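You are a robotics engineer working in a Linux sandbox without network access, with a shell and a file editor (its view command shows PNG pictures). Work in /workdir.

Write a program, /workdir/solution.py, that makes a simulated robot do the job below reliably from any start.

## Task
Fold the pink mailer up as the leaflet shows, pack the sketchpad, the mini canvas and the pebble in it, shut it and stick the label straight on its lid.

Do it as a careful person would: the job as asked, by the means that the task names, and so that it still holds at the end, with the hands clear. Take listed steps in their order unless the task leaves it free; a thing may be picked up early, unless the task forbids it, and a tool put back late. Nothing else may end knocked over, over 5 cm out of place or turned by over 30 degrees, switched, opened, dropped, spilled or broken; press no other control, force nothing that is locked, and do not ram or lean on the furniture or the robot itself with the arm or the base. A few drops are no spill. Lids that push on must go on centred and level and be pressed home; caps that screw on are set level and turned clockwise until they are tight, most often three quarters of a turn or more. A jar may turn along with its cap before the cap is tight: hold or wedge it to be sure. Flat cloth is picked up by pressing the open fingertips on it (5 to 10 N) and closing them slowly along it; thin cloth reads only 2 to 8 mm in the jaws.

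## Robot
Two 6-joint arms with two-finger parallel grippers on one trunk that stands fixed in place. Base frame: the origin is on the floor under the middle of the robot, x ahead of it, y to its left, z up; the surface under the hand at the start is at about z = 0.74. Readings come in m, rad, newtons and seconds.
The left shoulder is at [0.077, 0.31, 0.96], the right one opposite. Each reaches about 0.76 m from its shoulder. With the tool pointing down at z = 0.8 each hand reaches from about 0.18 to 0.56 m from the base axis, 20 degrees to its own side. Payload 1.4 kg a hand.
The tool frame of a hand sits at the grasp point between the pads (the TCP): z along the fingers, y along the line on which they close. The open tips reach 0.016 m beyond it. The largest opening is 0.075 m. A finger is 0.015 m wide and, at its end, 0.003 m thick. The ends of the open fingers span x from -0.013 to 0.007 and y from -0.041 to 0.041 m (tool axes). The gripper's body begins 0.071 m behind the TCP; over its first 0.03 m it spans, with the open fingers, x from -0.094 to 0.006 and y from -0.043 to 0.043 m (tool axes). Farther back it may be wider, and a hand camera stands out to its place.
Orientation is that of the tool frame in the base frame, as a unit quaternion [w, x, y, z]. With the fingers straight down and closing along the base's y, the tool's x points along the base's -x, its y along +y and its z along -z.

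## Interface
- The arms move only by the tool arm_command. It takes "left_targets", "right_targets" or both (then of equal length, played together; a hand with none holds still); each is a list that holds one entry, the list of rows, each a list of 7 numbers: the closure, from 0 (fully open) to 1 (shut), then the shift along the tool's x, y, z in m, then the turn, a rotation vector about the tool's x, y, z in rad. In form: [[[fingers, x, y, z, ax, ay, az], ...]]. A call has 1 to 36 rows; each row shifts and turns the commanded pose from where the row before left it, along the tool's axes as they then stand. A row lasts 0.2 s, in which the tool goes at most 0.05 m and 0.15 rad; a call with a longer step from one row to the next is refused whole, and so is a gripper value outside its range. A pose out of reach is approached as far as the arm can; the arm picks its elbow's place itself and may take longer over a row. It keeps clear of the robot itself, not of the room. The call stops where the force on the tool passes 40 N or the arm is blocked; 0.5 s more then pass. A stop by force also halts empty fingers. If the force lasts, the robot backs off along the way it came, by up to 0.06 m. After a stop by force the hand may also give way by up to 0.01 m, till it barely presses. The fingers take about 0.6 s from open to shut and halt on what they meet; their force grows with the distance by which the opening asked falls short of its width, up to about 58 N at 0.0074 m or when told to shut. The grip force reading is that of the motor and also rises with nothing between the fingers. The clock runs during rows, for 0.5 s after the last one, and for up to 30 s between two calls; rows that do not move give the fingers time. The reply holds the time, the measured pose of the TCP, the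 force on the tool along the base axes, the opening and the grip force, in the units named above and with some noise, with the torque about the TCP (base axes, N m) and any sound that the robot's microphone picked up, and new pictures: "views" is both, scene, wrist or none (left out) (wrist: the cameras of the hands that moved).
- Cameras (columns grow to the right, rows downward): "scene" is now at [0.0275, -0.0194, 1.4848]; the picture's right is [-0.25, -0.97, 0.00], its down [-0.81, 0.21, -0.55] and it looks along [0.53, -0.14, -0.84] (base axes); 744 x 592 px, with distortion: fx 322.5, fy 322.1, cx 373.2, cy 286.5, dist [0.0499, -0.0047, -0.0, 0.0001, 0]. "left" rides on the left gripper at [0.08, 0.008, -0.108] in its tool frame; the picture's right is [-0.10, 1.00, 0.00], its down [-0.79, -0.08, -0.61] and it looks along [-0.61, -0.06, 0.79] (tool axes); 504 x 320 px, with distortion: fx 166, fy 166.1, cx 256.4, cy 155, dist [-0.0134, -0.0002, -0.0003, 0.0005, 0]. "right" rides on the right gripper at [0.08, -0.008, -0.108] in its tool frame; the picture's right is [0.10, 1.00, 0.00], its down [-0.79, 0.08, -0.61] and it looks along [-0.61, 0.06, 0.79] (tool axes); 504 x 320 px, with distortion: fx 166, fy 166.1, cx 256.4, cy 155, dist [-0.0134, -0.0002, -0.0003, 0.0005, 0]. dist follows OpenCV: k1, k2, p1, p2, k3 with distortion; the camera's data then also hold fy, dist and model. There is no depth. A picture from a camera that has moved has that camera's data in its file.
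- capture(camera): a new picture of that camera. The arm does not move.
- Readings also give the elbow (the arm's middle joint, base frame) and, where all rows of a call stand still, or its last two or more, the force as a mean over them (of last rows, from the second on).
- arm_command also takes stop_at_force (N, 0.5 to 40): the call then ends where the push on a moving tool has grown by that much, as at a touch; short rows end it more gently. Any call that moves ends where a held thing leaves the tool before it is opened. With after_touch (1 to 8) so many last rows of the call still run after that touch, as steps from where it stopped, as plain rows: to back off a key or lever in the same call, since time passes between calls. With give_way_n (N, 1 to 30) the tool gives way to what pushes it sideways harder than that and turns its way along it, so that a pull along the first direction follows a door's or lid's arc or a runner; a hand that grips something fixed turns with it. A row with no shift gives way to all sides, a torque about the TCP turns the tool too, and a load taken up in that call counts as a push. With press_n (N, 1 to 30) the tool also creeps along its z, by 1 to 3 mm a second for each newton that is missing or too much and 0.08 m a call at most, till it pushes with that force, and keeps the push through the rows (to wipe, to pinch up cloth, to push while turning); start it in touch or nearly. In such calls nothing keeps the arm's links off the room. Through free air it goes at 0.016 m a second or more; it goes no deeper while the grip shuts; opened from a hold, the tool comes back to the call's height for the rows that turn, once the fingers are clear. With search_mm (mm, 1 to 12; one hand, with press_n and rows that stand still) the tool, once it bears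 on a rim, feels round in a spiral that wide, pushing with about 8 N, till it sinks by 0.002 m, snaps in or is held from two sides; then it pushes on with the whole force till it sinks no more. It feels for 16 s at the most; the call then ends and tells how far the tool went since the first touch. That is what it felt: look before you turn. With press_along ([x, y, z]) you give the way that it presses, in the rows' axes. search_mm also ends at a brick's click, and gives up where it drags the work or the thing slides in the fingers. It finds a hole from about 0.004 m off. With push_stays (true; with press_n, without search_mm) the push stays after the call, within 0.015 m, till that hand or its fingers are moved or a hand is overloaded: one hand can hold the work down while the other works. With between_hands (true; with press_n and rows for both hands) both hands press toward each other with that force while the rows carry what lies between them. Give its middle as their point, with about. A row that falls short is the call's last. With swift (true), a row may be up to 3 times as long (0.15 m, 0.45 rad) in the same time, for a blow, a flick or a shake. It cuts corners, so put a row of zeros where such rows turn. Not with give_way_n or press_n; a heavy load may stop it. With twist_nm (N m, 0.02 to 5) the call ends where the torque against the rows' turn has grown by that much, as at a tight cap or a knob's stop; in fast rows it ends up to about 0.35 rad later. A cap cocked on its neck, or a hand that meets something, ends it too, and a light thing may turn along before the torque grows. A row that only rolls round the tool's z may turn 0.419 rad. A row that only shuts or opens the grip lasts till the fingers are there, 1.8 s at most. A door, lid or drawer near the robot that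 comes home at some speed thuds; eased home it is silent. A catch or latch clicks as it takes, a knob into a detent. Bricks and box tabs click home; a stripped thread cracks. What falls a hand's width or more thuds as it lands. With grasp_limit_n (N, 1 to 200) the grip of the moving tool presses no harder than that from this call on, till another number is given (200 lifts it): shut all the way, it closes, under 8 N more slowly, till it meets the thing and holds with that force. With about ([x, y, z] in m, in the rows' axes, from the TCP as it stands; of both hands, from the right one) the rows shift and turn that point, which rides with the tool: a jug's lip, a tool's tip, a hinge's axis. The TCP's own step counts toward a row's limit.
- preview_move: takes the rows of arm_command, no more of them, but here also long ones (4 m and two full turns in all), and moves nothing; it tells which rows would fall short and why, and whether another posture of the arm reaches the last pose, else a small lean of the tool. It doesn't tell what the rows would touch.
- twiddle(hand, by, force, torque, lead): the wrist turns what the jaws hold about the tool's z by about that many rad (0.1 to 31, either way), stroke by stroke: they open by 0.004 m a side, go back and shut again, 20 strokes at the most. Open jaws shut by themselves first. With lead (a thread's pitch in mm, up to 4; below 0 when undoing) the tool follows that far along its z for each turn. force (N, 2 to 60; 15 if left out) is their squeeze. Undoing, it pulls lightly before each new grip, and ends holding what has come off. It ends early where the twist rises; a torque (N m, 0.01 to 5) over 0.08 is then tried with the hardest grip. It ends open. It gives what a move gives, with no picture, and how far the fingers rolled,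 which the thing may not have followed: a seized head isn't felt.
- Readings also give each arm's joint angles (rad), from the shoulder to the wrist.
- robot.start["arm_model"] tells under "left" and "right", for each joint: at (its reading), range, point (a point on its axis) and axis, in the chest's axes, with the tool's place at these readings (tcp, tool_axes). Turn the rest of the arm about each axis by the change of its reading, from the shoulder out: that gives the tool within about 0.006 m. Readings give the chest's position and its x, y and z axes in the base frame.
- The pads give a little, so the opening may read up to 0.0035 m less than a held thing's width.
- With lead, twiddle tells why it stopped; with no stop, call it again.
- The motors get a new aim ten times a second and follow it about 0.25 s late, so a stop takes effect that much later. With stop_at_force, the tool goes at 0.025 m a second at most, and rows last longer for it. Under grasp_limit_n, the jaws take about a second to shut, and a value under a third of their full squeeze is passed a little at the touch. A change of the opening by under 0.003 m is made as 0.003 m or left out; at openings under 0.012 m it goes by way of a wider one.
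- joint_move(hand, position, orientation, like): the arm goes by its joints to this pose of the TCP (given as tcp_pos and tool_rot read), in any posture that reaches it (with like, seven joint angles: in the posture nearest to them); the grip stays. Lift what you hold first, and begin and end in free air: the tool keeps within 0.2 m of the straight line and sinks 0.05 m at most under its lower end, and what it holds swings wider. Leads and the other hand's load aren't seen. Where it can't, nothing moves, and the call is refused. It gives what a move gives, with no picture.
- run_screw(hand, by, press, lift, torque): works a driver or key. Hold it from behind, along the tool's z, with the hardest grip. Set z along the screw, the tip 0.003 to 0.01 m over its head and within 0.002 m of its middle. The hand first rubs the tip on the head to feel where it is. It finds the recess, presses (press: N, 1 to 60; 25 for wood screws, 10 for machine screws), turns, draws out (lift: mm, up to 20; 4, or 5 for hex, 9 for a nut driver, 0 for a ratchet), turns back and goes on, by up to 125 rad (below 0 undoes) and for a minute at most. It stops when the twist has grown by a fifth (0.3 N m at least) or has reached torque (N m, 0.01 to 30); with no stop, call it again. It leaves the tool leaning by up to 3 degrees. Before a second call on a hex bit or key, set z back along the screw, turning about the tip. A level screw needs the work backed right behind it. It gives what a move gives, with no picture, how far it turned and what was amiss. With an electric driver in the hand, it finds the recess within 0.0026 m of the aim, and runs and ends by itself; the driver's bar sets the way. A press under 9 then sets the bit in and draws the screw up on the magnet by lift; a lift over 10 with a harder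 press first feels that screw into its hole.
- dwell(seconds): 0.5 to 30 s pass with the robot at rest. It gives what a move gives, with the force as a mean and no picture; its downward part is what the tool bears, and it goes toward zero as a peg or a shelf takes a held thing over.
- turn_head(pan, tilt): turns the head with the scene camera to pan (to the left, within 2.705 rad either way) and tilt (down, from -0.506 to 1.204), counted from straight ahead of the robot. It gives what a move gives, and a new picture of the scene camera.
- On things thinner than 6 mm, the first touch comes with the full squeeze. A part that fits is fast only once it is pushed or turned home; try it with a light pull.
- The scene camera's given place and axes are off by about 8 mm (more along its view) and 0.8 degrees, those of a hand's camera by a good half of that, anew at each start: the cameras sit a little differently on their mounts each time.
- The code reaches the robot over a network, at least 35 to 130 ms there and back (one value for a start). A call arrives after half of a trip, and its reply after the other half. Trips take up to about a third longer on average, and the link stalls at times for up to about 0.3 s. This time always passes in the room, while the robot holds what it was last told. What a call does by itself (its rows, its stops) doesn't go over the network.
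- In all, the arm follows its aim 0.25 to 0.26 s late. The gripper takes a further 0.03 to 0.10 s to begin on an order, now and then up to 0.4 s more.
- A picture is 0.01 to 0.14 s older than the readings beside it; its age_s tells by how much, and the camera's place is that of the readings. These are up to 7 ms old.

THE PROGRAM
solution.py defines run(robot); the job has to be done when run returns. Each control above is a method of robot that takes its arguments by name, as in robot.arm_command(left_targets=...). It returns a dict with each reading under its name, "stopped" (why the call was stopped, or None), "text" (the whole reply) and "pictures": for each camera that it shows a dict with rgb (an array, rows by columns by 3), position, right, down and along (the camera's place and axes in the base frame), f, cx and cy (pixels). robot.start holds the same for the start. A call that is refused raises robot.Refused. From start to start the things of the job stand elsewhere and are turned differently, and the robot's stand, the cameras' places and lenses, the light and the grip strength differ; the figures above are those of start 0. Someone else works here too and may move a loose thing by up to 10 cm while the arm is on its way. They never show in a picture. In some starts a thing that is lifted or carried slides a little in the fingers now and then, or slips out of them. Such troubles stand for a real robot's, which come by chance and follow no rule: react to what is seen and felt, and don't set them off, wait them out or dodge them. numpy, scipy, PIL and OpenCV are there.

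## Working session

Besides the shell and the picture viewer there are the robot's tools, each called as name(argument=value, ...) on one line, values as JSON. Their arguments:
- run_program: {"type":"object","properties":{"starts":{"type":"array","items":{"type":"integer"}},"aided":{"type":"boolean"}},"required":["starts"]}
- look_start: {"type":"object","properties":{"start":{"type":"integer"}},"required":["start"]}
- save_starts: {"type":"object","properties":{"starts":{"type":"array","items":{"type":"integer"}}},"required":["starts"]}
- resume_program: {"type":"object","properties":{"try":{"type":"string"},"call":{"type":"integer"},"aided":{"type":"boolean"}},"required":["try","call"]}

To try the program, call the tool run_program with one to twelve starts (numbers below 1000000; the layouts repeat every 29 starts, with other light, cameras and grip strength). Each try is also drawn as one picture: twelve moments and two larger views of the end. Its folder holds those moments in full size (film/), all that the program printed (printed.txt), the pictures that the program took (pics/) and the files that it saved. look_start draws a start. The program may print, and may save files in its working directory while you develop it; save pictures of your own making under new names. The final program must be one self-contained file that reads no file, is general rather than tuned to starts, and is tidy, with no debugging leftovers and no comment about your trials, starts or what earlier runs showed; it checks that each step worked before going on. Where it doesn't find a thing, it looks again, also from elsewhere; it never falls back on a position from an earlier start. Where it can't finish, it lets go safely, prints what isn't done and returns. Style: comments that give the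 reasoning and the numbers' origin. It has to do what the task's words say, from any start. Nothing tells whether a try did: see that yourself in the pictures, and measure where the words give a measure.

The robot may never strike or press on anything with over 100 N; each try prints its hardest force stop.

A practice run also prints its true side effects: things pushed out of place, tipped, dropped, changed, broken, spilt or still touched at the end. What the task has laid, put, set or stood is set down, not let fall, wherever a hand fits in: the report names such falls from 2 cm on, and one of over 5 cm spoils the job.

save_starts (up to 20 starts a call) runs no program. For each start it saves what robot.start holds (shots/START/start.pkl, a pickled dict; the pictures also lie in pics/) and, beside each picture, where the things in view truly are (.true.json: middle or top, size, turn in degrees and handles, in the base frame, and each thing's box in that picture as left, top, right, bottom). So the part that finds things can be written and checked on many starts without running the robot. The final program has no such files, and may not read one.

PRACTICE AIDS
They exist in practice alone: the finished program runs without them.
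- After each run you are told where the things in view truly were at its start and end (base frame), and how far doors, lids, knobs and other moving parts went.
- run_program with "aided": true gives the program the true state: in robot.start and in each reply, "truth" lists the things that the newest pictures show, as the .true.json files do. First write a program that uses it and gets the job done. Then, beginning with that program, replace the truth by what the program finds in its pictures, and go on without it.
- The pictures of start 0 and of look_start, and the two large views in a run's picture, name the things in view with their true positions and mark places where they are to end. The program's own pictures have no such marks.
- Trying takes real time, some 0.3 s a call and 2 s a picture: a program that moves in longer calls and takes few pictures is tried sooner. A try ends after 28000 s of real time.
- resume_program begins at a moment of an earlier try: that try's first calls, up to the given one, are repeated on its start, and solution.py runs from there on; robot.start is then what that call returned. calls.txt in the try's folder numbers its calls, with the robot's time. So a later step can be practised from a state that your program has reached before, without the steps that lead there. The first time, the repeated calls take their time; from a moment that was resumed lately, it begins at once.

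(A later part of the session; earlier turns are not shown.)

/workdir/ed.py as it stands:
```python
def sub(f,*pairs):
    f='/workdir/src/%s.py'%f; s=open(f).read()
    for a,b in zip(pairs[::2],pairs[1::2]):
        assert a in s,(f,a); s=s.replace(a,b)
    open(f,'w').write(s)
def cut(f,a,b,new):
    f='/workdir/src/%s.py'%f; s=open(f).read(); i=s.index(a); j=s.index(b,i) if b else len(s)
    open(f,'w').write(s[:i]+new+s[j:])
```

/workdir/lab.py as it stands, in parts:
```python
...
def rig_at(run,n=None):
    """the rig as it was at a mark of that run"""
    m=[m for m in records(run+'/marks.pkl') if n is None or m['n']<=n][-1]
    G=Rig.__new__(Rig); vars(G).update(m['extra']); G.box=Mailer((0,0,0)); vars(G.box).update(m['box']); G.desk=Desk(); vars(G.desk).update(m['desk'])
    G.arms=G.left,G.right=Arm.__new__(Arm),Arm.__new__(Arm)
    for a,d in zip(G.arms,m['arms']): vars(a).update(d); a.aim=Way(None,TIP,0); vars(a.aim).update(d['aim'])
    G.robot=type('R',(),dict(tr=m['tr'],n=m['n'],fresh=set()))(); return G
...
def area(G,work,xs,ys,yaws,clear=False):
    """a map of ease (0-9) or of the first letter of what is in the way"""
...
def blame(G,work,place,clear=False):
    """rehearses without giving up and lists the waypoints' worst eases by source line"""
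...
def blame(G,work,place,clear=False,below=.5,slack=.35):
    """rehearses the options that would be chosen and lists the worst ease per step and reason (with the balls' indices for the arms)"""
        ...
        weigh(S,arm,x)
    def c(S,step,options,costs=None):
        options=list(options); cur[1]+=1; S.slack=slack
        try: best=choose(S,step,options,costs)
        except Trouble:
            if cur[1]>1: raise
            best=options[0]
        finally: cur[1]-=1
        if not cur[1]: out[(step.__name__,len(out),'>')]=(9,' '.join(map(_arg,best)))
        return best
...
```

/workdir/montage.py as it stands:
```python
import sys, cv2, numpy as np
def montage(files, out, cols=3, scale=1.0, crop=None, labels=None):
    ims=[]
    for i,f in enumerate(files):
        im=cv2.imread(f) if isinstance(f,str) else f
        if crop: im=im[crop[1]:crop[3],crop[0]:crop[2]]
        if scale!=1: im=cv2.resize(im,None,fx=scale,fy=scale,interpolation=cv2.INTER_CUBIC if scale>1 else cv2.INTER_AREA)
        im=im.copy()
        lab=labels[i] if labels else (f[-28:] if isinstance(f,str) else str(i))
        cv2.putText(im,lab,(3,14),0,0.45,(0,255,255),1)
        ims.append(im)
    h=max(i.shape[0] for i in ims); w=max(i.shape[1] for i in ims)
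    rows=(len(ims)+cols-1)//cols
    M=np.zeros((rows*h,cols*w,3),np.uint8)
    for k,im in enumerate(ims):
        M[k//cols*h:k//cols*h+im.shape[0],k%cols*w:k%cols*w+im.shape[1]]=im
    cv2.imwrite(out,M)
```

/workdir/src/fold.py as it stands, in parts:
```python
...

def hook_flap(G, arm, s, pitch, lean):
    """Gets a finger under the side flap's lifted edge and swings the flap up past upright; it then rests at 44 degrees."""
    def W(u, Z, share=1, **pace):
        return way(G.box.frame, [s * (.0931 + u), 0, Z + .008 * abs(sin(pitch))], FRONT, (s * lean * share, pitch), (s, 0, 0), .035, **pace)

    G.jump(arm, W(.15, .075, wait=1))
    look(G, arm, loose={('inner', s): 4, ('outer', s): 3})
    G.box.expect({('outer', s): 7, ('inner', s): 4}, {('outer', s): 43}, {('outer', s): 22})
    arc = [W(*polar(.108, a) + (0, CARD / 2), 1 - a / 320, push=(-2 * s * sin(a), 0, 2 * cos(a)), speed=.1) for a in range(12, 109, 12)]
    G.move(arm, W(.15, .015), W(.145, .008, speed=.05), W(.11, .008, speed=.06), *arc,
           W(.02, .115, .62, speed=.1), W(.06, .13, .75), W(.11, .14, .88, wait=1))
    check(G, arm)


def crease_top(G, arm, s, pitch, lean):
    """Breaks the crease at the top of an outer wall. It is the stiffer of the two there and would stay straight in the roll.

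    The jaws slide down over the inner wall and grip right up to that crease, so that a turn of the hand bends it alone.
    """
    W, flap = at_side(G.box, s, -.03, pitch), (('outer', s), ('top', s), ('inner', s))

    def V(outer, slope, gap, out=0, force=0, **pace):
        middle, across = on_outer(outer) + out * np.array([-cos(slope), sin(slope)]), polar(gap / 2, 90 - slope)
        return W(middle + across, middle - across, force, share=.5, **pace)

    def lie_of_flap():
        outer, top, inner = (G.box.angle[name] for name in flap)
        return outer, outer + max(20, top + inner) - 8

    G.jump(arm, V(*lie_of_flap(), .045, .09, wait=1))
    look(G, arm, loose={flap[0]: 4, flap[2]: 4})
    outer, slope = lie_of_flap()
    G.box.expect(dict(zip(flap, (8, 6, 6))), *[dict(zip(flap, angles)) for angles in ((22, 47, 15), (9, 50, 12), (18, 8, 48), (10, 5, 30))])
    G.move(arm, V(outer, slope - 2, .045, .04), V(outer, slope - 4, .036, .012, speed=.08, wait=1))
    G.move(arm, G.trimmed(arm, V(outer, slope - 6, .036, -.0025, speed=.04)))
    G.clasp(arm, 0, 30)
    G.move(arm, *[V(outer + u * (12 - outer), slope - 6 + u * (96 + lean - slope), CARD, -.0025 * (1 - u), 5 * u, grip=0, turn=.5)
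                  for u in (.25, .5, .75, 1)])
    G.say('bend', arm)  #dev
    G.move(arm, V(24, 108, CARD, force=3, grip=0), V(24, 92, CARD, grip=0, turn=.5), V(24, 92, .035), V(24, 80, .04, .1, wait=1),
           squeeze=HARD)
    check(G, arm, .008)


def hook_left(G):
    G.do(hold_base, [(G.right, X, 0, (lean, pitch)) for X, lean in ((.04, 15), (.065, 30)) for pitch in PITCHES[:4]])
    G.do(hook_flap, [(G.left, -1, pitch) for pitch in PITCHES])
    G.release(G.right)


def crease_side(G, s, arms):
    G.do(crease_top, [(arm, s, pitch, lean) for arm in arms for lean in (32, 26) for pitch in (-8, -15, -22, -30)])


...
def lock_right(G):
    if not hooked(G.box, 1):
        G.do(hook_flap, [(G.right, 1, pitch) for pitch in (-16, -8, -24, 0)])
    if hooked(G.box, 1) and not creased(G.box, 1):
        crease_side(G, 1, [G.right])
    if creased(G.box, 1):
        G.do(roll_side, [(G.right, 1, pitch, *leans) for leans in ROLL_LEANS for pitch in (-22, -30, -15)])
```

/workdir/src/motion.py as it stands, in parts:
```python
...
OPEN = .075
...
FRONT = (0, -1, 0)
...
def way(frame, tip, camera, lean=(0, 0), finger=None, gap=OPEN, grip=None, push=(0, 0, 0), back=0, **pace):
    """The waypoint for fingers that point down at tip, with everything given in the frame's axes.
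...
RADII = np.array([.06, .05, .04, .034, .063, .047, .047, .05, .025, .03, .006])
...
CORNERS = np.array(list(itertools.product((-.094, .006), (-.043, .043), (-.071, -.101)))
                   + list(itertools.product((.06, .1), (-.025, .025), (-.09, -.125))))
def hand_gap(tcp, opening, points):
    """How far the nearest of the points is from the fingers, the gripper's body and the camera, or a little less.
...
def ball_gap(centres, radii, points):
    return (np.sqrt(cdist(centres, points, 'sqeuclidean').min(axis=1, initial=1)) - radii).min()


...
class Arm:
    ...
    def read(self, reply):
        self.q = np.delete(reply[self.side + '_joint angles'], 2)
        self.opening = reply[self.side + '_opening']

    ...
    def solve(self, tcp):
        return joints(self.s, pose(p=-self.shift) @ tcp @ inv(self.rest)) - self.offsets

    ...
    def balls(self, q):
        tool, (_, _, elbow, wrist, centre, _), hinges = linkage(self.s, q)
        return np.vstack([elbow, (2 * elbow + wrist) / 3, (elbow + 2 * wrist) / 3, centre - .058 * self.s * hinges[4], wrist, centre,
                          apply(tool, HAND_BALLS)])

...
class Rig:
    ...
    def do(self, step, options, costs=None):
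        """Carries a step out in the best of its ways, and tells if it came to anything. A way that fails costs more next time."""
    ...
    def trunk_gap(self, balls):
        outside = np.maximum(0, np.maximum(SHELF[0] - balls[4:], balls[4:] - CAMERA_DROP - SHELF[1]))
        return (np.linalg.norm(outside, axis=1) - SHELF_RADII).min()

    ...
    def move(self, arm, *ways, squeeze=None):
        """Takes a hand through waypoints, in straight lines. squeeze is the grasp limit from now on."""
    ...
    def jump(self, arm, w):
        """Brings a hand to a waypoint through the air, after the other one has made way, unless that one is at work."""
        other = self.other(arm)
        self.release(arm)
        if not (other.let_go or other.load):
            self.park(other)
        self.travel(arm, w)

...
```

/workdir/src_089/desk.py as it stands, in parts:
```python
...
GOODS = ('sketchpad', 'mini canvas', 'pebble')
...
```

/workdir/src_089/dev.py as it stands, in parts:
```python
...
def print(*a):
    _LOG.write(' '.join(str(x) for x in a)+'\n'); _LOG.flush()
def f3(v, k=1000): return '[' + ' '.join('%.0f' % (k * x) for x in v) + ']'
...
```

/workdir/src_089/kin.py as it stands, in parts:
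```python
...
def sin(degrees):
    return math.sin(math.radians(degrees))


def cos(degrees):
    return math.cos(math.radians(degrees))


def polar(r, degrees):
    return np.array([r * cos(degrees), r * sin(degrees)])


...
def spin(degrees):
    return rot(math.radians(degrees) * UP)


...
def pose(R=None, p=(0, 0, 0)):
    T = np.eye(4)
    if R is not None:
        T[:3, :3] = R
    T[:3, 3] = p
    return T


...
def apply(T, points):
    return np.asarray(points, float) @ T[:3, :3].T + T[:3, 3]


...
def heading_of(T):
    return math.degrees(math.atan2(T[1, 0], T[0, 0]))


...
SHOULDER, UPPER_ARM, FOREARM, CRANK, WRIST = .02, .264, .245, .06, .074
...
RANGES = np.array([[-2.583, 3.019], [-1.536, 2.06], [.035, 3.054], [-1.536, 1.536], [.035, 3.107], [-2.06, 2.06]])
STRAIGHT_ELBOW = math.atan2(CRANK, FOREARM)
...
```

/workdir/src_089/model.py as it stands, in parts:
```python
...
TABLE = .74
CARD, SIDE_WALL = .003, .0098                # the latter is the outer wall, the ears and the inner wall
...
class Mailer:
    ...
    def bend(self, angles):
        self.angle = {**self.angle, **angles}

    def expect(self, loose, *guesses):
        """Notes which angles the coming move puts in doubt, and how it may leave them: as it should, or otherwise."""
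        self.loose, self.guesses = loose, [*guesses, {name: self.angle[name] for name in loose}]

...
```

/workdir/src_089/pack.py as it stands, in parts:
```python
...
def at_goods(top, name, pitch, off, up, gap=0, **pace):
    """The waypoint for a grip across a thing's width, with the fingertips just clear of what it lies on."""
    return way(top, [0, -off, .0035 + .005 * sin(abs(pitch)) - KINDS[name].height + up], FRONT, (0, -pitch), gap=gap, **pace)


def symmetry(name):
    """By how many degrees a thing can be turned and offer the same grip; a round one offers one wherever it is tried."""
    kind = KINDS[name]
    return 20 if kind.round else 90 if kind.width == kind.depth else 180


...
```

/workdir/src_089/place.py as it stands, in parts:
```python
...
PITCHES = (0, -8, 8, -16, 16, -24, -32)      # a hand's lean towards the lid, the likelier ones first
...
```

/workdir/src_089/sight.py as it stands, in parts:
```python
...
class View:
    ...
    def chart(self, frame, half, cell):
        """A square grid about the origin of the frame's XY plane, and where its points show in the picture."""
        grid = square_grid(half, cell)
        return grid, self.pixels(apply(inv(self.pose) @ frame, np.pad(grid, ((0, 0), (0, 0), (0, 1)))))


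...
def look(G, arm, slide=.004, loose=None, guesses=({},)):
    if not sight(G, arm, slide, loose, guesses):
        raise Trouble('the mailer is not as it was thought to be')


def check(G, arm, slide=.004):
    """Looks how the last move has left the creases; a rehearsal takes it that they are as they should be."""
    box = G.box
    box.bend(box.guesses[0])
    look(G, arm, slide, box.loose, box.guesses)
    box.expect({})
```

```bash
cd /workdir && sed -i 's/def c(S,step,options,costs=None):/def c(S,step,options,costs=None,strict=False):/' lab.py && cat > t38.py <<'EOF'
from lab import *
G=rig_at('/workdir/runs/089_start23',94)
for k,c in G.desk.clouds.items():
    if len(c): print(k,f3(c.min(0)),f3(c.max(0)))
for place in ((.38,-.36,-112),(.42,-.36,-94),(.44,-.33,-76),(.44,-.3,-58),(.40,-.27,-49),(.46,-.27,-58),(.46,-.3,-67)):
  G.box.place=np.array(place)
  for lean in (40,28):
    row=[]
    for pitch in (-32,-16,0,16,30):
        w=way(G.box.frame,[-.243,0,.008+.008*abs(sin(pitch))],FRONT,(-lean,pitch),(-1,0,0),.035); a=G.left; q=a.solve(w.tcp); b=a.balls(q+a.offsets)+a.shift
        st=(UPPER_ARM + FOREARM) * (1 - math.cos(max(0, q[2] - STRAIGHT_ELBOW) / 2))
        row.append('%d: h%.0f b%.0f r%.0f t%.0f j%.0f'%(pitch,1000*hand_gap(w.tcp,.035,G.desk.points),1000*ball_gap(b[:6],RADII[:6],G.desk.points),1000*st,1000*G.trunk_gap(b),100*min((q-RANGES[:,0]).min(),(RANGES[:,1]-q).min())))
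    print(place,lean,' | '.join(row))
EOF
python3 t38.py
```

```text
sketchpad [544 150 746] [629 240 762]
mini canvas [510 77 746] [581 148 762]
pebble [469 149 746] [521 201 758]
feeder [302 -46 746] [463 116 819]
label [366 13 821] [469 113 821]
leaflet [630 -900 740] [795 -15 1020]
board [300 -45 746] [645 255 746]
clutter [315 -855 740] [765 -645 790]
(0.38, -0.36, -112) 40 -32: h-9 b39 r74 t159 j100 | -16: h-9 b64 r11 t188 j61 | 0: h6 b50 r0 t171 j21 | 16: h23 b28 r0 t148 j-1 | 30: h40 b10 r0 t124 j-29
(0.38, -0.36, -112) 28 -32: h2 b62 r59 t154 j99 | -16: h1 b86 r0 t178 j21 | 0: h17 b65 r0 t155 j21 | 16: h37 b41 r0 t136 j-3 | 30: h57 b20 r0 t124 j-27
(0.42, -0.36, -94) 40 -32: h-8 b34 r133 t106 j113 | -16: h-0 b40 r86 t131 j107 | 0: h4 b46 r25 t164 j81 | 16: h17 b36 r0 t164 j21 | 30: h24 b10 r0 t146 j-4
(0.42, -0.36, -94) 28 -32: h3 b52 r105 t107 j115 | -16: h15 b64 r57 t130 j101 | 0: h18 b74 r0 t161 j21 | 16: h30 b47 r0 t146 j15 | 30: h40 b21 r0 t135 j-9
(0.44, -0.33, -76) 40 -32: h-7 b42 r192 t47 j83 | -16: h-12 b39 r168 t64 j91 | 0: h-16 b31 r127 t90 j102 | 16: h-18 b20 r73 t123 j85 | 30: h-13 b10 r17 t156 j57
(0.44, -0.33, -76) 28 -32: h-4 b64 r153 t50 j87 | -16: h-5 b58 r127 t68 j94 | 0: h-5 b51 r89 t95 j104 | 16: h-6 b40 r39 t130 j74 | 30: h-0 b26 r0 t155 j15
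(0.44, -0.3, -58) 40 -32: h26 b104 r207 t-6 j38 | -16: h4 b68 r218 t2 j51 | 0: h-13 b37 r209 t11 j61 | 16: h-23 b20 r182 t36 j73 | 30: h-35 b-1 r145 t64 j79
(0.44, -0.3, -58) 28 -32: h33 b117 r160 t2 j38 | -16: h13 b84 r171 t3 j51 | 0: h-4 b55 r163 t23 j62 | 16: h-19 b36 r140 t52 j74 | 30: h-29 b12 r109 t81 j86
(0.4, -0.27, -49) 40 -32: h81 b166 r205 t-34 j-5 | -16: h55 b124 r246 t-32 j18 | 0: h25 b80 r263 t-22 j34 | 16: h9 b37 r256 t2 j46 | 30: h-23 b2 r234 t6 j55
(0.4, -0.27, -49) 28 -32: h84 b170 r163 t-20 j-3 | -16: h53 b129 r200 t-17 j18 | 0: h27 b86 r217 t-1 j33 | 16: h9 b46 r215 t13 j45 | 30: h-18 b14 r198 t20 j55
(0.46, -0.27, -58) 40 -32: h8 b76 r226 t2 j46 | -16: h-6 b49 r232 t13 j58 | 0: h-15 b33 r216 t31 j69 | 16: h-26 b18 r183 t56 j81 | 30: h-38 b-1 r142 t84 j75
(0.46, -0.27, -58) 28 -32: h14 b91 r180 t13 j46 | -16: h-7 b67 r184 t23 j59 | 0: h-6 b51 r171 t43 j70 | 16: h-20 b34 r142 t71 j82 | 30: h-32 b11 r106 t100 j84
(0.46, -0.3, -67) 40 -32: h-7 b52 r210 t34 j68 | -16: h-9 b39 r198 t46 j77 | 0: h-17 b32 r168 t68 j87 | 16: h-23 b18 r123 t98 j91 | 30: h-35 b0 r73 t129 j69
(0.46, -0.3, -67) 28 -32: h-6 b72 r167 t39 j70 | -16: h-7 b59 r154 t53 j79 | 0: h-6 b51 r126 t77 j89 | 16: h-18 b35 r85 t109 j102 | 30: h-23 b14 r41 t141 j67
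```

```bash
cd /workdir && cat > e.py <<'EOF'
from ed import *
cut('fold','def hook_flap','def crease_top','''def hook_flap(G, arm, s, pitch, lean, last):
    """Gets a finger under the side flap's lifted edge and swings the flap up past upright; it then rests at 44 degrees.

    The hand sets out with that pitch and lean, and ends with the last pitch.
    """
    def W(u, Z, lean, pitch, **pace):
        return way(G.box.frame, [s * (.0931 + u), 0, Z + .008 * abs(sin(pitch))], FRONT, (s * lean, pitch), (s, 0, 0), .035, **pace)

    G.jump(arm, W(.15, .075, lean, pitch, wait=1))
    look(G, arm, loose={('inner', s): 4, ('outer', s): 3})
    G.box.expect({('outer', s): 7, ('inner', s): 4}, {('outer', s): 43}, {('outer', s): 22})
    arc = [W(*polar(.108, a) + (0, CARD / 2), np.interp(a, (0, 60, 108), (lean, 32, 27)), np.interp(a, (12, 84), (pitch, last)),
             push=(-2 * s * sin(a), 0, 2 * cos(a)), speed=.1) for a in range(12, 109, 12)]
    G.move(arm, W(.15, .015, lean, pitch), W(.145, .008, lean, pitch, speed=.05), W(.11, .008, lean, pitch, speed=.06), *arc,
           W(.02, .115, 25, last, speed=.1), W(.06, .13, 30, last), W(.11, .14, 35, pitch, wait=1))
    check(G, arm)


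''')
sub('fold','''    G.do(hook_flap, [(G.left, -1, pitch) for pitch in PITCHES])
''','''    # Beside the feeder the hand has to set out more upright than it can reach in the end.
    G.do(hook_flap, [(G.left, -1, pitch, 40, pitch) for pitch in PITCHES] + [(G.left, -1, pitch, 30, -32) for pitch in (-16, -8, 0)])
''','''[(G.right, 1, pitch) for pitch in (-16, -8, -24, 0)])''','''[(G.right, 1, pitch, 40, pitch) for pitch in (-16, -8, -24, 0)])''')
EOF
python3 e.py; cat > t38.py <<'EOF'
from lab import *
G=rig_at('/workdir/runs/089_start23',94)
area(G,hook_left,(.38,.40,.42,.44,.46),np.arange(-.39,-.26,.015),range(-121,-39,9))
G.box.bend({('outer',-1):44}); 
area(G,lambda G:crease_side(G,-1,G.arms),(.38,.40,.42,.44,.46),np.arange(-.39,-.26,.015),range(-121,-39,9))
EOF
python3 t38.py; timeout 500 python3 - <<'EOF'
import os; os.chdir('/workdir')
print(open('dryall.sh').read())
EOF
```

```text
yaw x=0.38    x=0.40    x=0.42    x=0.44    x=0.46    y -0.39 -0.2699999999999999
-121 rrrrrrrrr rrrrrrrrr rrrrrrrrr rrrrrrrrr rrrrrrrrr
-112 rrrrrrr0r rrrrrrrrr rrrrrrrrr rrrrrrrrr rrrrrrrrr
-103 rrrrr2roo rrrrrr1rr rrrrrrrr0 rrrrrrrrr rrrrrrrrr
 -94 rrrrooooo rrrrroooo rrrrrr0oo rrrrrrroo rrrrrrrr0
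 -85 rrroooooo rrroooooo rrrrooooo rrrrroooo rrrrrrooo
 -76 rrooooooo rrroooooo rrroooooo rrroooooo rrrrooooo
 -67 ttttttttt rrroooooo rrooooooo rrroooooo rrroooooo
 -58 ttttttttt ttttttttt ttttttttt rrrrooooo rrroooooo
 -49 ttttttttt ttttttttt ttttttttt ttttttttt rrrrrrrro
 -40 jjjjjjjjj jjjjjjjtt jjjtttttt ttttttttt ttttttttt
yaw x=0.38    x=0.40    x=0.42    x=0.44    x=0.46    y -0.39 -0.2699999999999999
-121 66661jjr0 9971jjrrr 971jrrrrr 6jrrrrrrr rrrrrrrrr
-112 888888520 9999995jj 9999970jr 999981jrr 23561rrrr
-103 999999930 999999740 999999730 999999972 340000000
 -94 999999954 999999952 999999942 999999951 111111111
 -85 999999956 999999966 999999975 999999973 232111111
 -76 ttttttttt 999888854 999999987 999999997 200000000
 -67 ttttttttt ttttttttt 666665555 999999987 333333333
 -58 ttttttttt ttttttttt ttttttttt 666665555 888888888
 -49 jjjtttttt jjttttttt jjttttttt ttttttttt 999988888
 -40 jjjjjjttt jjjjjjttt jjjjjjttt jjjjjtttt 444444444
#!/bin/bash
# dryall.sh [starts]: dry runs, one line each
cd /workdir; S=${@:-$(seq 0 19)}
echo $S | tr ' ' '\n' | xargs -P2 -I{} sh -c 'OMP_NUM_THREADS=1 OPENBLAS_NUM_THREADS=1 timeout 500 python3 dry.py {}'
for i in $S; do echo "$i: $(grep '^==' dry/$i/log.txt | tail -1 | cut -d'|' -f2 | cut -d'[' -f1) drags $(grep -c '^> drag\|^> carry' dry/$i/log.txt) routes $(grep -c ^ROUTE dry/$i/log.txt) minease $(grep -o 'ease [0-9.]* .*' dry/$i/log.txt | sort | head -1 | cut -c6-) | $(grep -v '^ \.\|^>\|^==\|^ROUTE' dry/$i/log.txt | tail -2 | tr '\n' ';' | cut -c1-130)"; done
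```

save_starts(starts=[20,21,22,23,24,25,26,27,28])

```text
shots/20: start.pkl, pics/000_scene.true.json, pics/000_right.true.json, pics/000_left.true.json
shots/21: start.pkl, pics/000_scene.true.json, pics/000_right.true.json, pics/000_left.true.json
shots/22: start.pkl, pics/000_scene.true.json, pics/000_right.true.json, pics/000_left.true.json
shots/23: start.pkl, pics/000_scene.true.json, pics/000_right.true.json, pics/000_left.true.json
shots/24: start.pkl, pics/000_scene.true.json, pics/000_right.true.json, pics/000_left.true.json
shots/25: start.pkl, pics/000_scene.true.json, pics/000_right.true.json, pics/000_left.true.json
shots/26: start.pkl, pics/000_scene.true.json, pics/000_right.true.json, pics/000_left.true.json
shots/27: start.pkl, pics/000_scene.true.json, pics/000_right.true.json, pics/000_left.true.json
shots/28: start.pkl, pics/000_scene.true.json, pics/000_right.true.json, pics/000_left.true.json
```

```bash
cd /workdir && time ./dryall.sh 23 21; grep -v '^ \.' dry/23/log.txt | sed -n '/raising the left/,$p' | cut -c1-120 | head -50
```

```text
23:  call 429 t 923 real 128  drags 13 routes 0 minease 0.04 the card meets things  | packing the sketchpad: no room to bring: out of reach;done;
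21:  call 245 t 542 real 22  drags 4 routes 0 minease 0.54 the strokes are too short  | packing the sketchpad: no room to bring: out of reach;packing the sketchpad: no room to bring: out of reach;
== raising the left flap | call 60 t 178 real 2 [461 -325 -116]
> bring_there (0.4 -0.27 -49) ease 0.12 the card meets things 
> bring_there (0.4 -0.285 -49) ease 0.20 the card meets things 
> drag R 1 1 -8 (0.4 -0.285 -49) ease 0.76 the card meets things 
> hold_base R 0.04 0 (15 0) 
> hook_flap L -1 16 ease -0.26 the trunk SLACK
== creasing the left flap | call 73 t 211 real 10 [395 -283 -48]
> bring_there (0.46 -0.24 -45) ease 0.95 out of reach 
> drag R -1 1 -8 (0.46 -0.24 -45) 
> crease_top R -1 -8 32 ease 0.81 the trunk 
== raising the front wall | call 85 t 241 real 14 [458 -239 -44]
> bring_there (0.405 -0.23 -71) ease 0.80 the card meets things 
> drag R -1 1 -8 (0.405 -0.23 -71) ease 0.80 the card meets things 
> raise_wall R 1 -1 -25 25 0 ease 0.89 the strokes are too short 
== locking the left side | call 105 t 286 real 17 [403 -235 -72]
> close_at (0.37 -0.21 -121) ease -0.06 other things SLACK
> close_at (0.37 -0.21 -121) ease -0.06 other things SLACK
> bring_there (0.37 -0.21 -121) ease -0.06 the card meets things SLACK
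> bring_there (0.37 -0.21 -121) ease -0.06 the card meets things SLACK
> drag R -1 -1 -8 (0.37 -0.21 -121) ease 0.22 the card meets things 
> hold_base L -0.015 -0.042 (-13 -27) ease 0.41 the trunk 
> raise_wall R 1 1 25 -34 1 ease -0.09 the trunk SLACK
> hold_ear L -1 -38 0 
> capture R 1 3 0.02 ease 0.12 the mailer 
> roll_side L -1 -19 36 16 ease -0.14 other things SLACK
== pressing the sides home | call 180 t 408 real 61 [366 -208 -121]
> press_ridge R -1 1 (0 -3) 
== locking the right side | call 185 t 427 real 62 [366 -208 -121]
> hold_there -25 (0.44 -0.18 -81) ease 0.92 out of reach 
> hook_flap R 1 -16 
> crease_top R 1 -30 32 
> roll_side R 1 -22 44 44 
== pressing the sides home | call 232 t 511 real 65 [439 -175 -81]
> press_ridge R 1 -1 (0 -3) 
== packing the sketchpad | call 236 t 520 real 65 [439 -175 -81]
> bring_there (0.365 -0.14 -143) ease 0.06 the card meets things 
> bring_there (0.375 -0.155 -143) ease 0.04 the card meets things 
> carry L -1 -30 (0.413 -0.167 -143) ease 0.38 other things 
> carry R 1 -30 (0.416 -0.155 -143) 
> carry R 1 -30 (0.41 -0.155 -143) 
packing the sketchpad: no room to bring: out of reach
== looking round | call 253 t 563 real 76 [402 -161 -143]
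> overview R 0.352 -0.281 -20 
== packing the sketchpad | call 257 t 572 real 77 [402 -161 -143]
> bring_there (0.365 -0.14 -143) ease 0.06 the card meets things 
> bring_there (0.375 -0.155 -143) ease 0.17 the card meets things 
> carry R 1 -30 (0.402 -0.155 -143) ease 0.92 the card meets things 
> carry L -1 -30 (0.375 -0.155 -143) ease 0.17 the card meets things 
> pack L sketchpad 0 30 ease 0.19 other things 
== packing the mini canvas | call 279 t 618 real 79 [375 -150 -143]
real	2m8.996s
user	2m30.467s
sys	0m0.273s
```

```bash
cd /workdir && cat > e.py <<'EOF'
from ed import *
cut('fold','def hook_flap','def crease_top','''def hook_flap(G, arm, s, first, last):
    """Gets a finger under the side flap's lifted edge and swings the flap up past upright; it then rests at 44 degrees.

    The hand's lean outwards and its pitch go from the first pair to the last.
    """
    def W(u, Z, share, **pace):
        lean, pitch = np.add(first, share * np.subtract(last, first))
        return way(G.box.frame, [s * (.0931 + u), 0, Z + .008 * abs(sin(pitch))], FRONT, (s * lean, pitch), (s, 0, 0), .035, **pace)

    G.jump(arm, W(.15, .075, 0, wait=1))
    look(G, arm, loose={('inner', s): 4, ('outer', s): 3})
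    G.box.expect({('outer', s): 7, ('inner', s): 4}, {('outer', s): 43}, {('outer', s): 22})
    arc = [W(*polar(.108, a) + (0, CARD / 2), a / 108, push=(-2 * s * sin(a), 0, 2 * cos(a)), speed=.1) for a in range(12, 109, 12)]
    G.move(arm, W(.146, .015, 0), W(.143, .008, 0, speed=.05), W(.11, .008, 0, speed=.06), *arc,
           W(.02, .115, 1, speed=.1), W(.06, .13, .75), W(.11, .14, .4, wait=1))
    check(G, arm)


''')
sub('fold','''    # Beside the feeder the hand has to set out more upright than it can reach in the end.
    G.do(hook_flap, [(G.left, -1, pitch, 40, pitch) for pitch in PITCHES] + [(G.left, -1, pitch, 30, -32) for pitch in (-16, -8, 0)])
''','''    # Close beside the feeder the hand sets out more upright, and leans farther in the end so as to reach.
    G.do(hook_flap, [(G.left, -1, (40, pitch), (27, pitch)) for pitch in PITCHES]
         + [(G.left, -1, (30, pitch), (38, -32)) for pitch in (-16, -8, 0)])
''','''[(G.right, 1, pitch, 40, pitch) for pitch in (-16, -8, -24, 0)])''','''[(G.right, 1, (40, pitch), (27, pitch)) for pitch in (-16, -8, -24, 0)])''')
EOF
python3 e.py; cat > t38.py <<'EOF'
from lab import *
G=rig_at('/workdir/runs/089_start23',94)
area(G,hook_left,(.36,.38,.40,.42,.44),np.arange(-.39,-.26,.015),range(-121,-84,9))
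blame(G,hook_left,(.40,-.345,-103))
EOF
python3 t38.py
```

```text
yaw x=0.36    x=0.38    x=0.40    x=0.42    x=0.44    y -0.39 -0.2699999999999999
-121 rrrrrrrrr rrrrrrrrr rrrrrrrrr rrrrrrrrr rrrrrrrrr
-112 rrr0rr031 rrrrr0rrr rrrrrrrrr rrrrrrrrr rrrrrrrrr
-103 rr4533ooo rr03430oo rrr0134rr rrrrrr022 rrrrrrrrr
 -94 r130ooooo rr32ooooo rrr44oooo rrrr420oo rrrr0300o
 -85 r132ooooo rr30ooooo rr00ooooo rrr1ooooo rrrr2oooo
(0.4, -0.345, -103) 
 > hold_base R 0.04 0 (15 0): 
 > hook_flap L -1 (30 -16) (38 -32): things 0.16 l[-236 0 10]; reach 0.07 l[-60 0 108];
```

```bash
cd /workdir && cat > t39.py <<'EOF'
from lab import *
G=rig_at('/workdir/runs/089_start21',282); a=G.left
for n,t in G.desk.things.items(): print(n,f3(t[:3,3]),round(heading_of(t)))
print(UPPER_ARM,FOREARM,STRAIGHT_ELBOW,RANGES[2])
def st(w):
    q=a.solve(w.tcp); return (UPPER_ARM + FOREARM) * (1 - math.cos(max(0, q[2] - STRAIGHT_ELBOW) / 2)), min((q-RANGES[:,0]).min(),(RANGES[:,1]-q).min()), q[4]
for pitch,cam in ((30,(-1,0,0)),(44,(-1,0,0)),(40,(1,0,0)),(50,(0,1,0)),(58,(0,1,0)),(58,(0,-1,0))):
    xs=[x for x in np.arange(.5,.85,.005) if st(way(np.eye(4),[x,.288,.75],cam,(-pitch,0)))[0]>.004]
    w=way(np.eye(4),[max(xs),.288,.75],cam,(-pitch,0)); print(pitch,cam,'%.3f'%max(xs),np.round(st(w),2),'corner %.3f'%(apply(w.tcp,CORNERS)[:,2].min()-TABLE))
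for name in GOODS:
  out=[]
  for turn in range(0,360,symmetry(name)):
    for skew in (0,-12,12,-25,25):
      for pitch in (20,33,39,44,-20,-32):
        w=at_goods(G.desk.things[name]@pose(spin(turn+skew)),name,pitch,0,0,OPEN); s=st(w)
        if s[0]>.003 and s[1]>.04: out.append((turn+skew,pitch,round(s[0]*1000),round(1000*min(hand_gap(w.tcp,OPEN,c) for k,c in G.desk.clouds.items() if k not in(name,'board') and len(c)))))
  print(name,out[:14])
EOF
python3 t39.py; python3 - <<'EOF'
import cv2
a=cv2.imread('/workdir/shots/21/pics/000_scene.png'); b=cv2.imread('/workdir/runs/089_start21/chart.png'); print(a.shape,b.shape)
import glob
f=sorted(glob.glob('/workdir/runs/089_start21/pics/*scene.png'))[2]; a=cv2.imread(f); cv2.imwrite('/workdir/m1.png',cv2.resize(a[60:400,60:520],None,fx=2,fy=2,interpolation=cv2.INTER_CUBIC))
EOF
```

```text
sketchpad [728 289 762] 12
mini canvas [657 230 762] -73
pebble [638 309 758] 0
label [520 239 821] 104
0.264 0.245 0.2401710078601731 [0.04 3.05]
30 (-1, 0, 0) 0.665 [0.   0.46 1.53] corner 0.052
44 (-1, 0, 0) 0.720 [0.01 0.52 1.53] corner 0.017
40 (1, 0, 0) 0.775 [ 0.01 -1.08  1.53] corner 0.016
50 (0, 1, 0) 0.765 [0.01 0.54 1.6 ] corner 0.033
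58 (0, 1, 0) 0.785 [0.01 0.49 1.6 ] corner 0.020
58 (0, -1, 0) 0.785 [0.01 0.5  1.47] corner 0.020
sketchpad []
mini canvas [(0, 33, 13, -17), (0, 39, 36, -17), (0, 44, 54, -17), (-12, 33, 19, -17), (-12, 39, 43, -17), (-12, 44, 62, -17), (12, 33, 3, -12), (12, 39, 23, -12), (12, 44, 39, -9), (-25, 33, 21, -17), (-25, 39, 46, -17), (-25, 44, 65, -17), (25, 39, 3, 9), (25, 44, 16, 7)]
pebble [(32, -32, 16, 17), (28, -32, 4, 15), (35, -20, 8, 16), (35, -32, 25, 18), (152, -32, 11, -25), (148, -32, 23, -31), (212, 44, 11, 18), (225, 33, 11, 27), (225, 39, 27, 28), (225, 44, 40, 29), (220, 33, 4, 23), (220, 39, 18, 24), (220, 44, 29, 25), (232, 33, 19, 22)]
(592, 744, 3) (200, 321, 3)
```

View /workdir/m1.png

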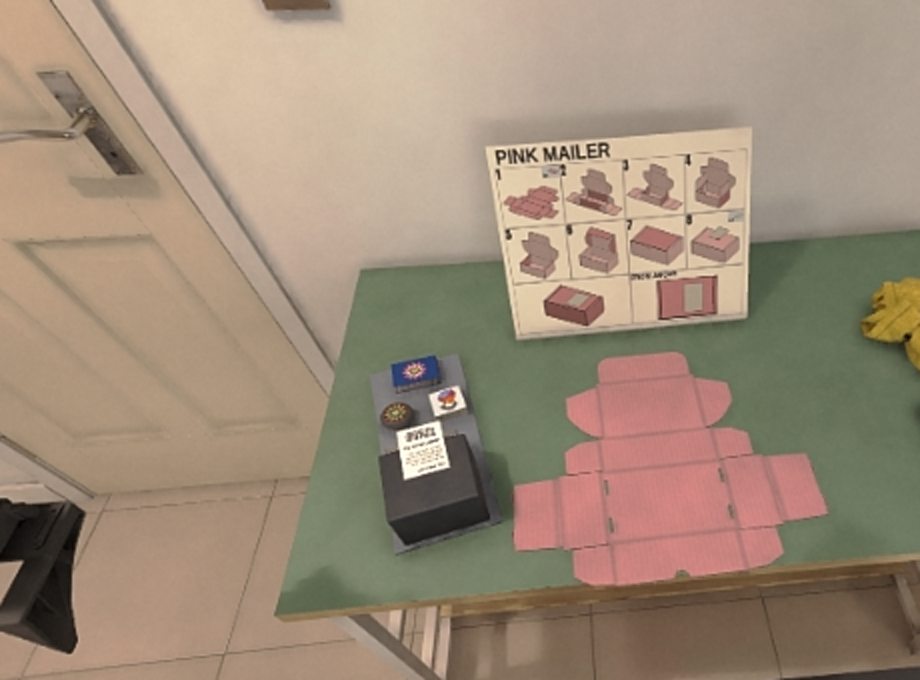

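```bash
cd /workdir && ls && wc -l src/*.py && cat src/main.py
```

```text
__pycache__
an1.py
an10.py
an11.py
an12.py
an13.py
an14.py
an15.py
an16.py
an17.py
an18.py
an19.py
an2.py
an3.py
an4.py
an5.py
an6.py
an7.py
an8.py
an9.py
avg.npy
cams.pkl
chart.png
coll.pkl
d.sh
dbg.py
dry
dry.py
dryall.sh
e.py
ed.py
errs.pkl
exp.py
exp_030.py
exp_051.py
f10.py
f11.py
f2.py
f3.py
f4.py
f5.py
f6.py
f7.py
f8.py
f9.py
feas.py
fits.pkl
gen_prev.py
lab.py
last.py
lg.sh
log.txt
look124.jpg
look128.jpg
look130.jpg
look131.jpg
look148.jpg
look167.jpg
look175.jpg
look178.jpg
look187.jpg
look189.jpg
look198.jpg
look200.jpg
look205.jpg
look216.jpg
look230.jpg
look235.jpg
look255.jpg
look264.jpg
look287.jpg
look419.jpg
look437.jpg
look551.jpg
look589.jpg
m1.png
m2.png
marks.pkl
mk.py
mkexp.py
mkset.py
montage.py
pics
prev.pkl
prev_data.py
rec.pkl
runs
shots
solution.py
src
src_050
src_064
src_067
src_068
src_072
src_077
src_079
src_080
src_082
src_086
src_087
src_088
src_089
start0
t1.py
t10.py
t11.py
t12.py
t13.py
t14.py
t15.py
t16.py
t17.py
t18.py
t19.py
t2.py
t20.py
t21.py
t22.py
t23.py
t24.py
t25.py
t26.py
t27.py
t28.py
t29.py
t3.py
t30.py
t31.py
t32.py
t33.py
t34.py
t35.py
t36.py
t37.py
t38.py
t39.py
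t4.py
t5.py
t6.py
t7.py
t8.py
t9.py
topview.py
tr.sh
trace.pkl
vis.py
   261 src/desk.py
   118 src/dev.py
   559 src/fold.py
   166 src/kin.py
   178 src/label.py
   108 src/main.py
   135 src/model.py
   507 src/motion.py
   190 src/pack.py
   209 src/place.py
   253 src/shut.py
   340 src/sight.py
  3024 total


# ----------------------------------------------------------------------------------------------------------- the job

def next_step(G):
    """The first thing that the state of the job still calls for: (what it is, how often it may be tried, the step).

    The places wished for are those at which both arms reach that step best.
    """
    box = G.box
    if -1 not in box.locked:
        if rolled(box.angle, -1):
            return 'locking the left side', 5, lambda G: arrange(G, (.4, -.12, -110), roll_left)
        if flat_jobs(box):
            return 'creasing the blank', 16, crease_blank
        if not hooked(box, -1):
            return 'raising the left flap', 4, lambda G: arrange(G, (.42, -.15, -85), hook_left)
        if not creased(box, -1):
            return 'creasing the left flap', 4, lambda G: arrange(G, (.42, -.15, -90), lambda G: crease_side(G, -1, G.arms))
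        if box.angle['front'] < 28:
            return 'raising the front wall', 5, lambda G: arrange(G, (.425, -.14, -80), raise_front)
        return 'locking the left side', 5, lock_left
    for s in box.locked:
        if s not in box.pressed:
            return 'pressing the sides home', 2, lambda G: press_home(G, s)
    if 1 not in box.locked:
        return 'locking the right side', 9, lambda G: with_holder(G, -1, (.42, -.15, -90), lock_right, (-25, -32))
    for name in GOODS:
        if name in G.desk.things:
            return 'packing the ' + name, 8, lambda G: pack_goods(G, name)
    if box.angle['lid'] < 80:
        if box.angle['tuck'] < 30:
            return 'folding the tuck flap', 4, lambda G: with_holder(G, 1, (.44, -.18, -80), tuck_in)
        for s, wish in ((-1, (.375, -.08, -90)), (1, (.385, -.1, -103))):
            if box.angle['wing', s] < 85:
                return 'folding the wings', 8, lambda G: with_holder(G, -s, wish, lambda G: wing_in(G, s))
        return 'shutting the lid', 6, shut_for_label
    if 'label' in G.desk.things:
        return 'laying the label', 4, lambda G: label_box(G, label_grips(G))
    if not G.labelled:
        return 'pressing the label on', 3, press_label
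    return None


def let_go(G):
    """Takes both hands off whatever they hold or touch: the one at work first, and again if the other one was in its way."""
    for arm in 2 * sorted(G.arms, key=lambda arm: arm.let_go is not None):
        try:
            if arm.load and holds_goods(G, arm):
                arm.rebase(0)
                G.move(arm, way_to(pose(p=.05 * UP) @ arm.tcp, 0))
                arm.put_back()
            elif arm.let_go:
                G.release(arm)
            elif apply(arm.tcp, TIP)[2] < TABLE + .14:
                arm.rebase(arm.grip)
                withdraw(G, arm, min(OPEN, arm.opening + .02), .05)
        except Trouble as trouble:
            print('  letting go:', trouble)
        arm.load = 0
    G.desk.heed()


def regroup(G):
    """After trouble: lets go, and finds out anew where the mailer is and how it has been left."""
    let_go(G)
    box = G.box
    if not box.locked and box.angle['front'] > 12:
        # Walls that neither a hand nor a rolled side holds have fallen back, and the blank may have rocked onto its lid.
        front = min(box.angle['front'], 46)
        fallen = [{'front': front, 'back': back, 'base': base} for back, base in ((42, 0), (42, 42), (20, 20), (0, 0))]
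        box.expect({**dict.fromkeys(NAMES[5:], 5), **box.loose, 'front': 8, 'back': 8, 'base': 5},
                   *[{**guess, **walls} for guess in box.guesses
                     for walls in ([{'front': 84, 'back': 84}] if rolled({**box.angle, **guess}, -1) else fallen)])
    box.bend(box.guesses[0])
    find_mailer(G, 40)
    # Some shapes look alike from the head, so a hand's camera has the last word.
    box.expect(box.loose, {}, *box.guesses)
    x, y, _ = box.place
    G.do(overview, [(G.right, x - dx, y - dy, lean) for dy in (.12, .2) for dx in (.05, .1) for lean in (-20, 0)])
    check(G, G.right)


def clear_hands(G):
    let_go(G)
    for arm in G.arms:
        try:
            G.park(arm)
        except Trouble as trouble:
            print('  clearing the hands:', trouble)


def run(robot):
    G, tries, lost = Rig(robot), collections.Counter(), survey
    G, tries, lost = begin(G, tries, lost)  #dev
    while True:
        what, allowed, step = ('looking round', 12, lost) if lost else next_step(G) or (None, 0, None)
        G.mark(what, tries, lost)  #dev
        tries[what] += 1
        if tries[what] > allowed:
            clear_hands(G)
            return print(f'not done: stuck at {what}' if step else 'done')
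        try:
            step(G)
            lost = None
        except Trouble as trouble:
            print(f'{what}: {trouble}')
            lost = lost or regroup
```

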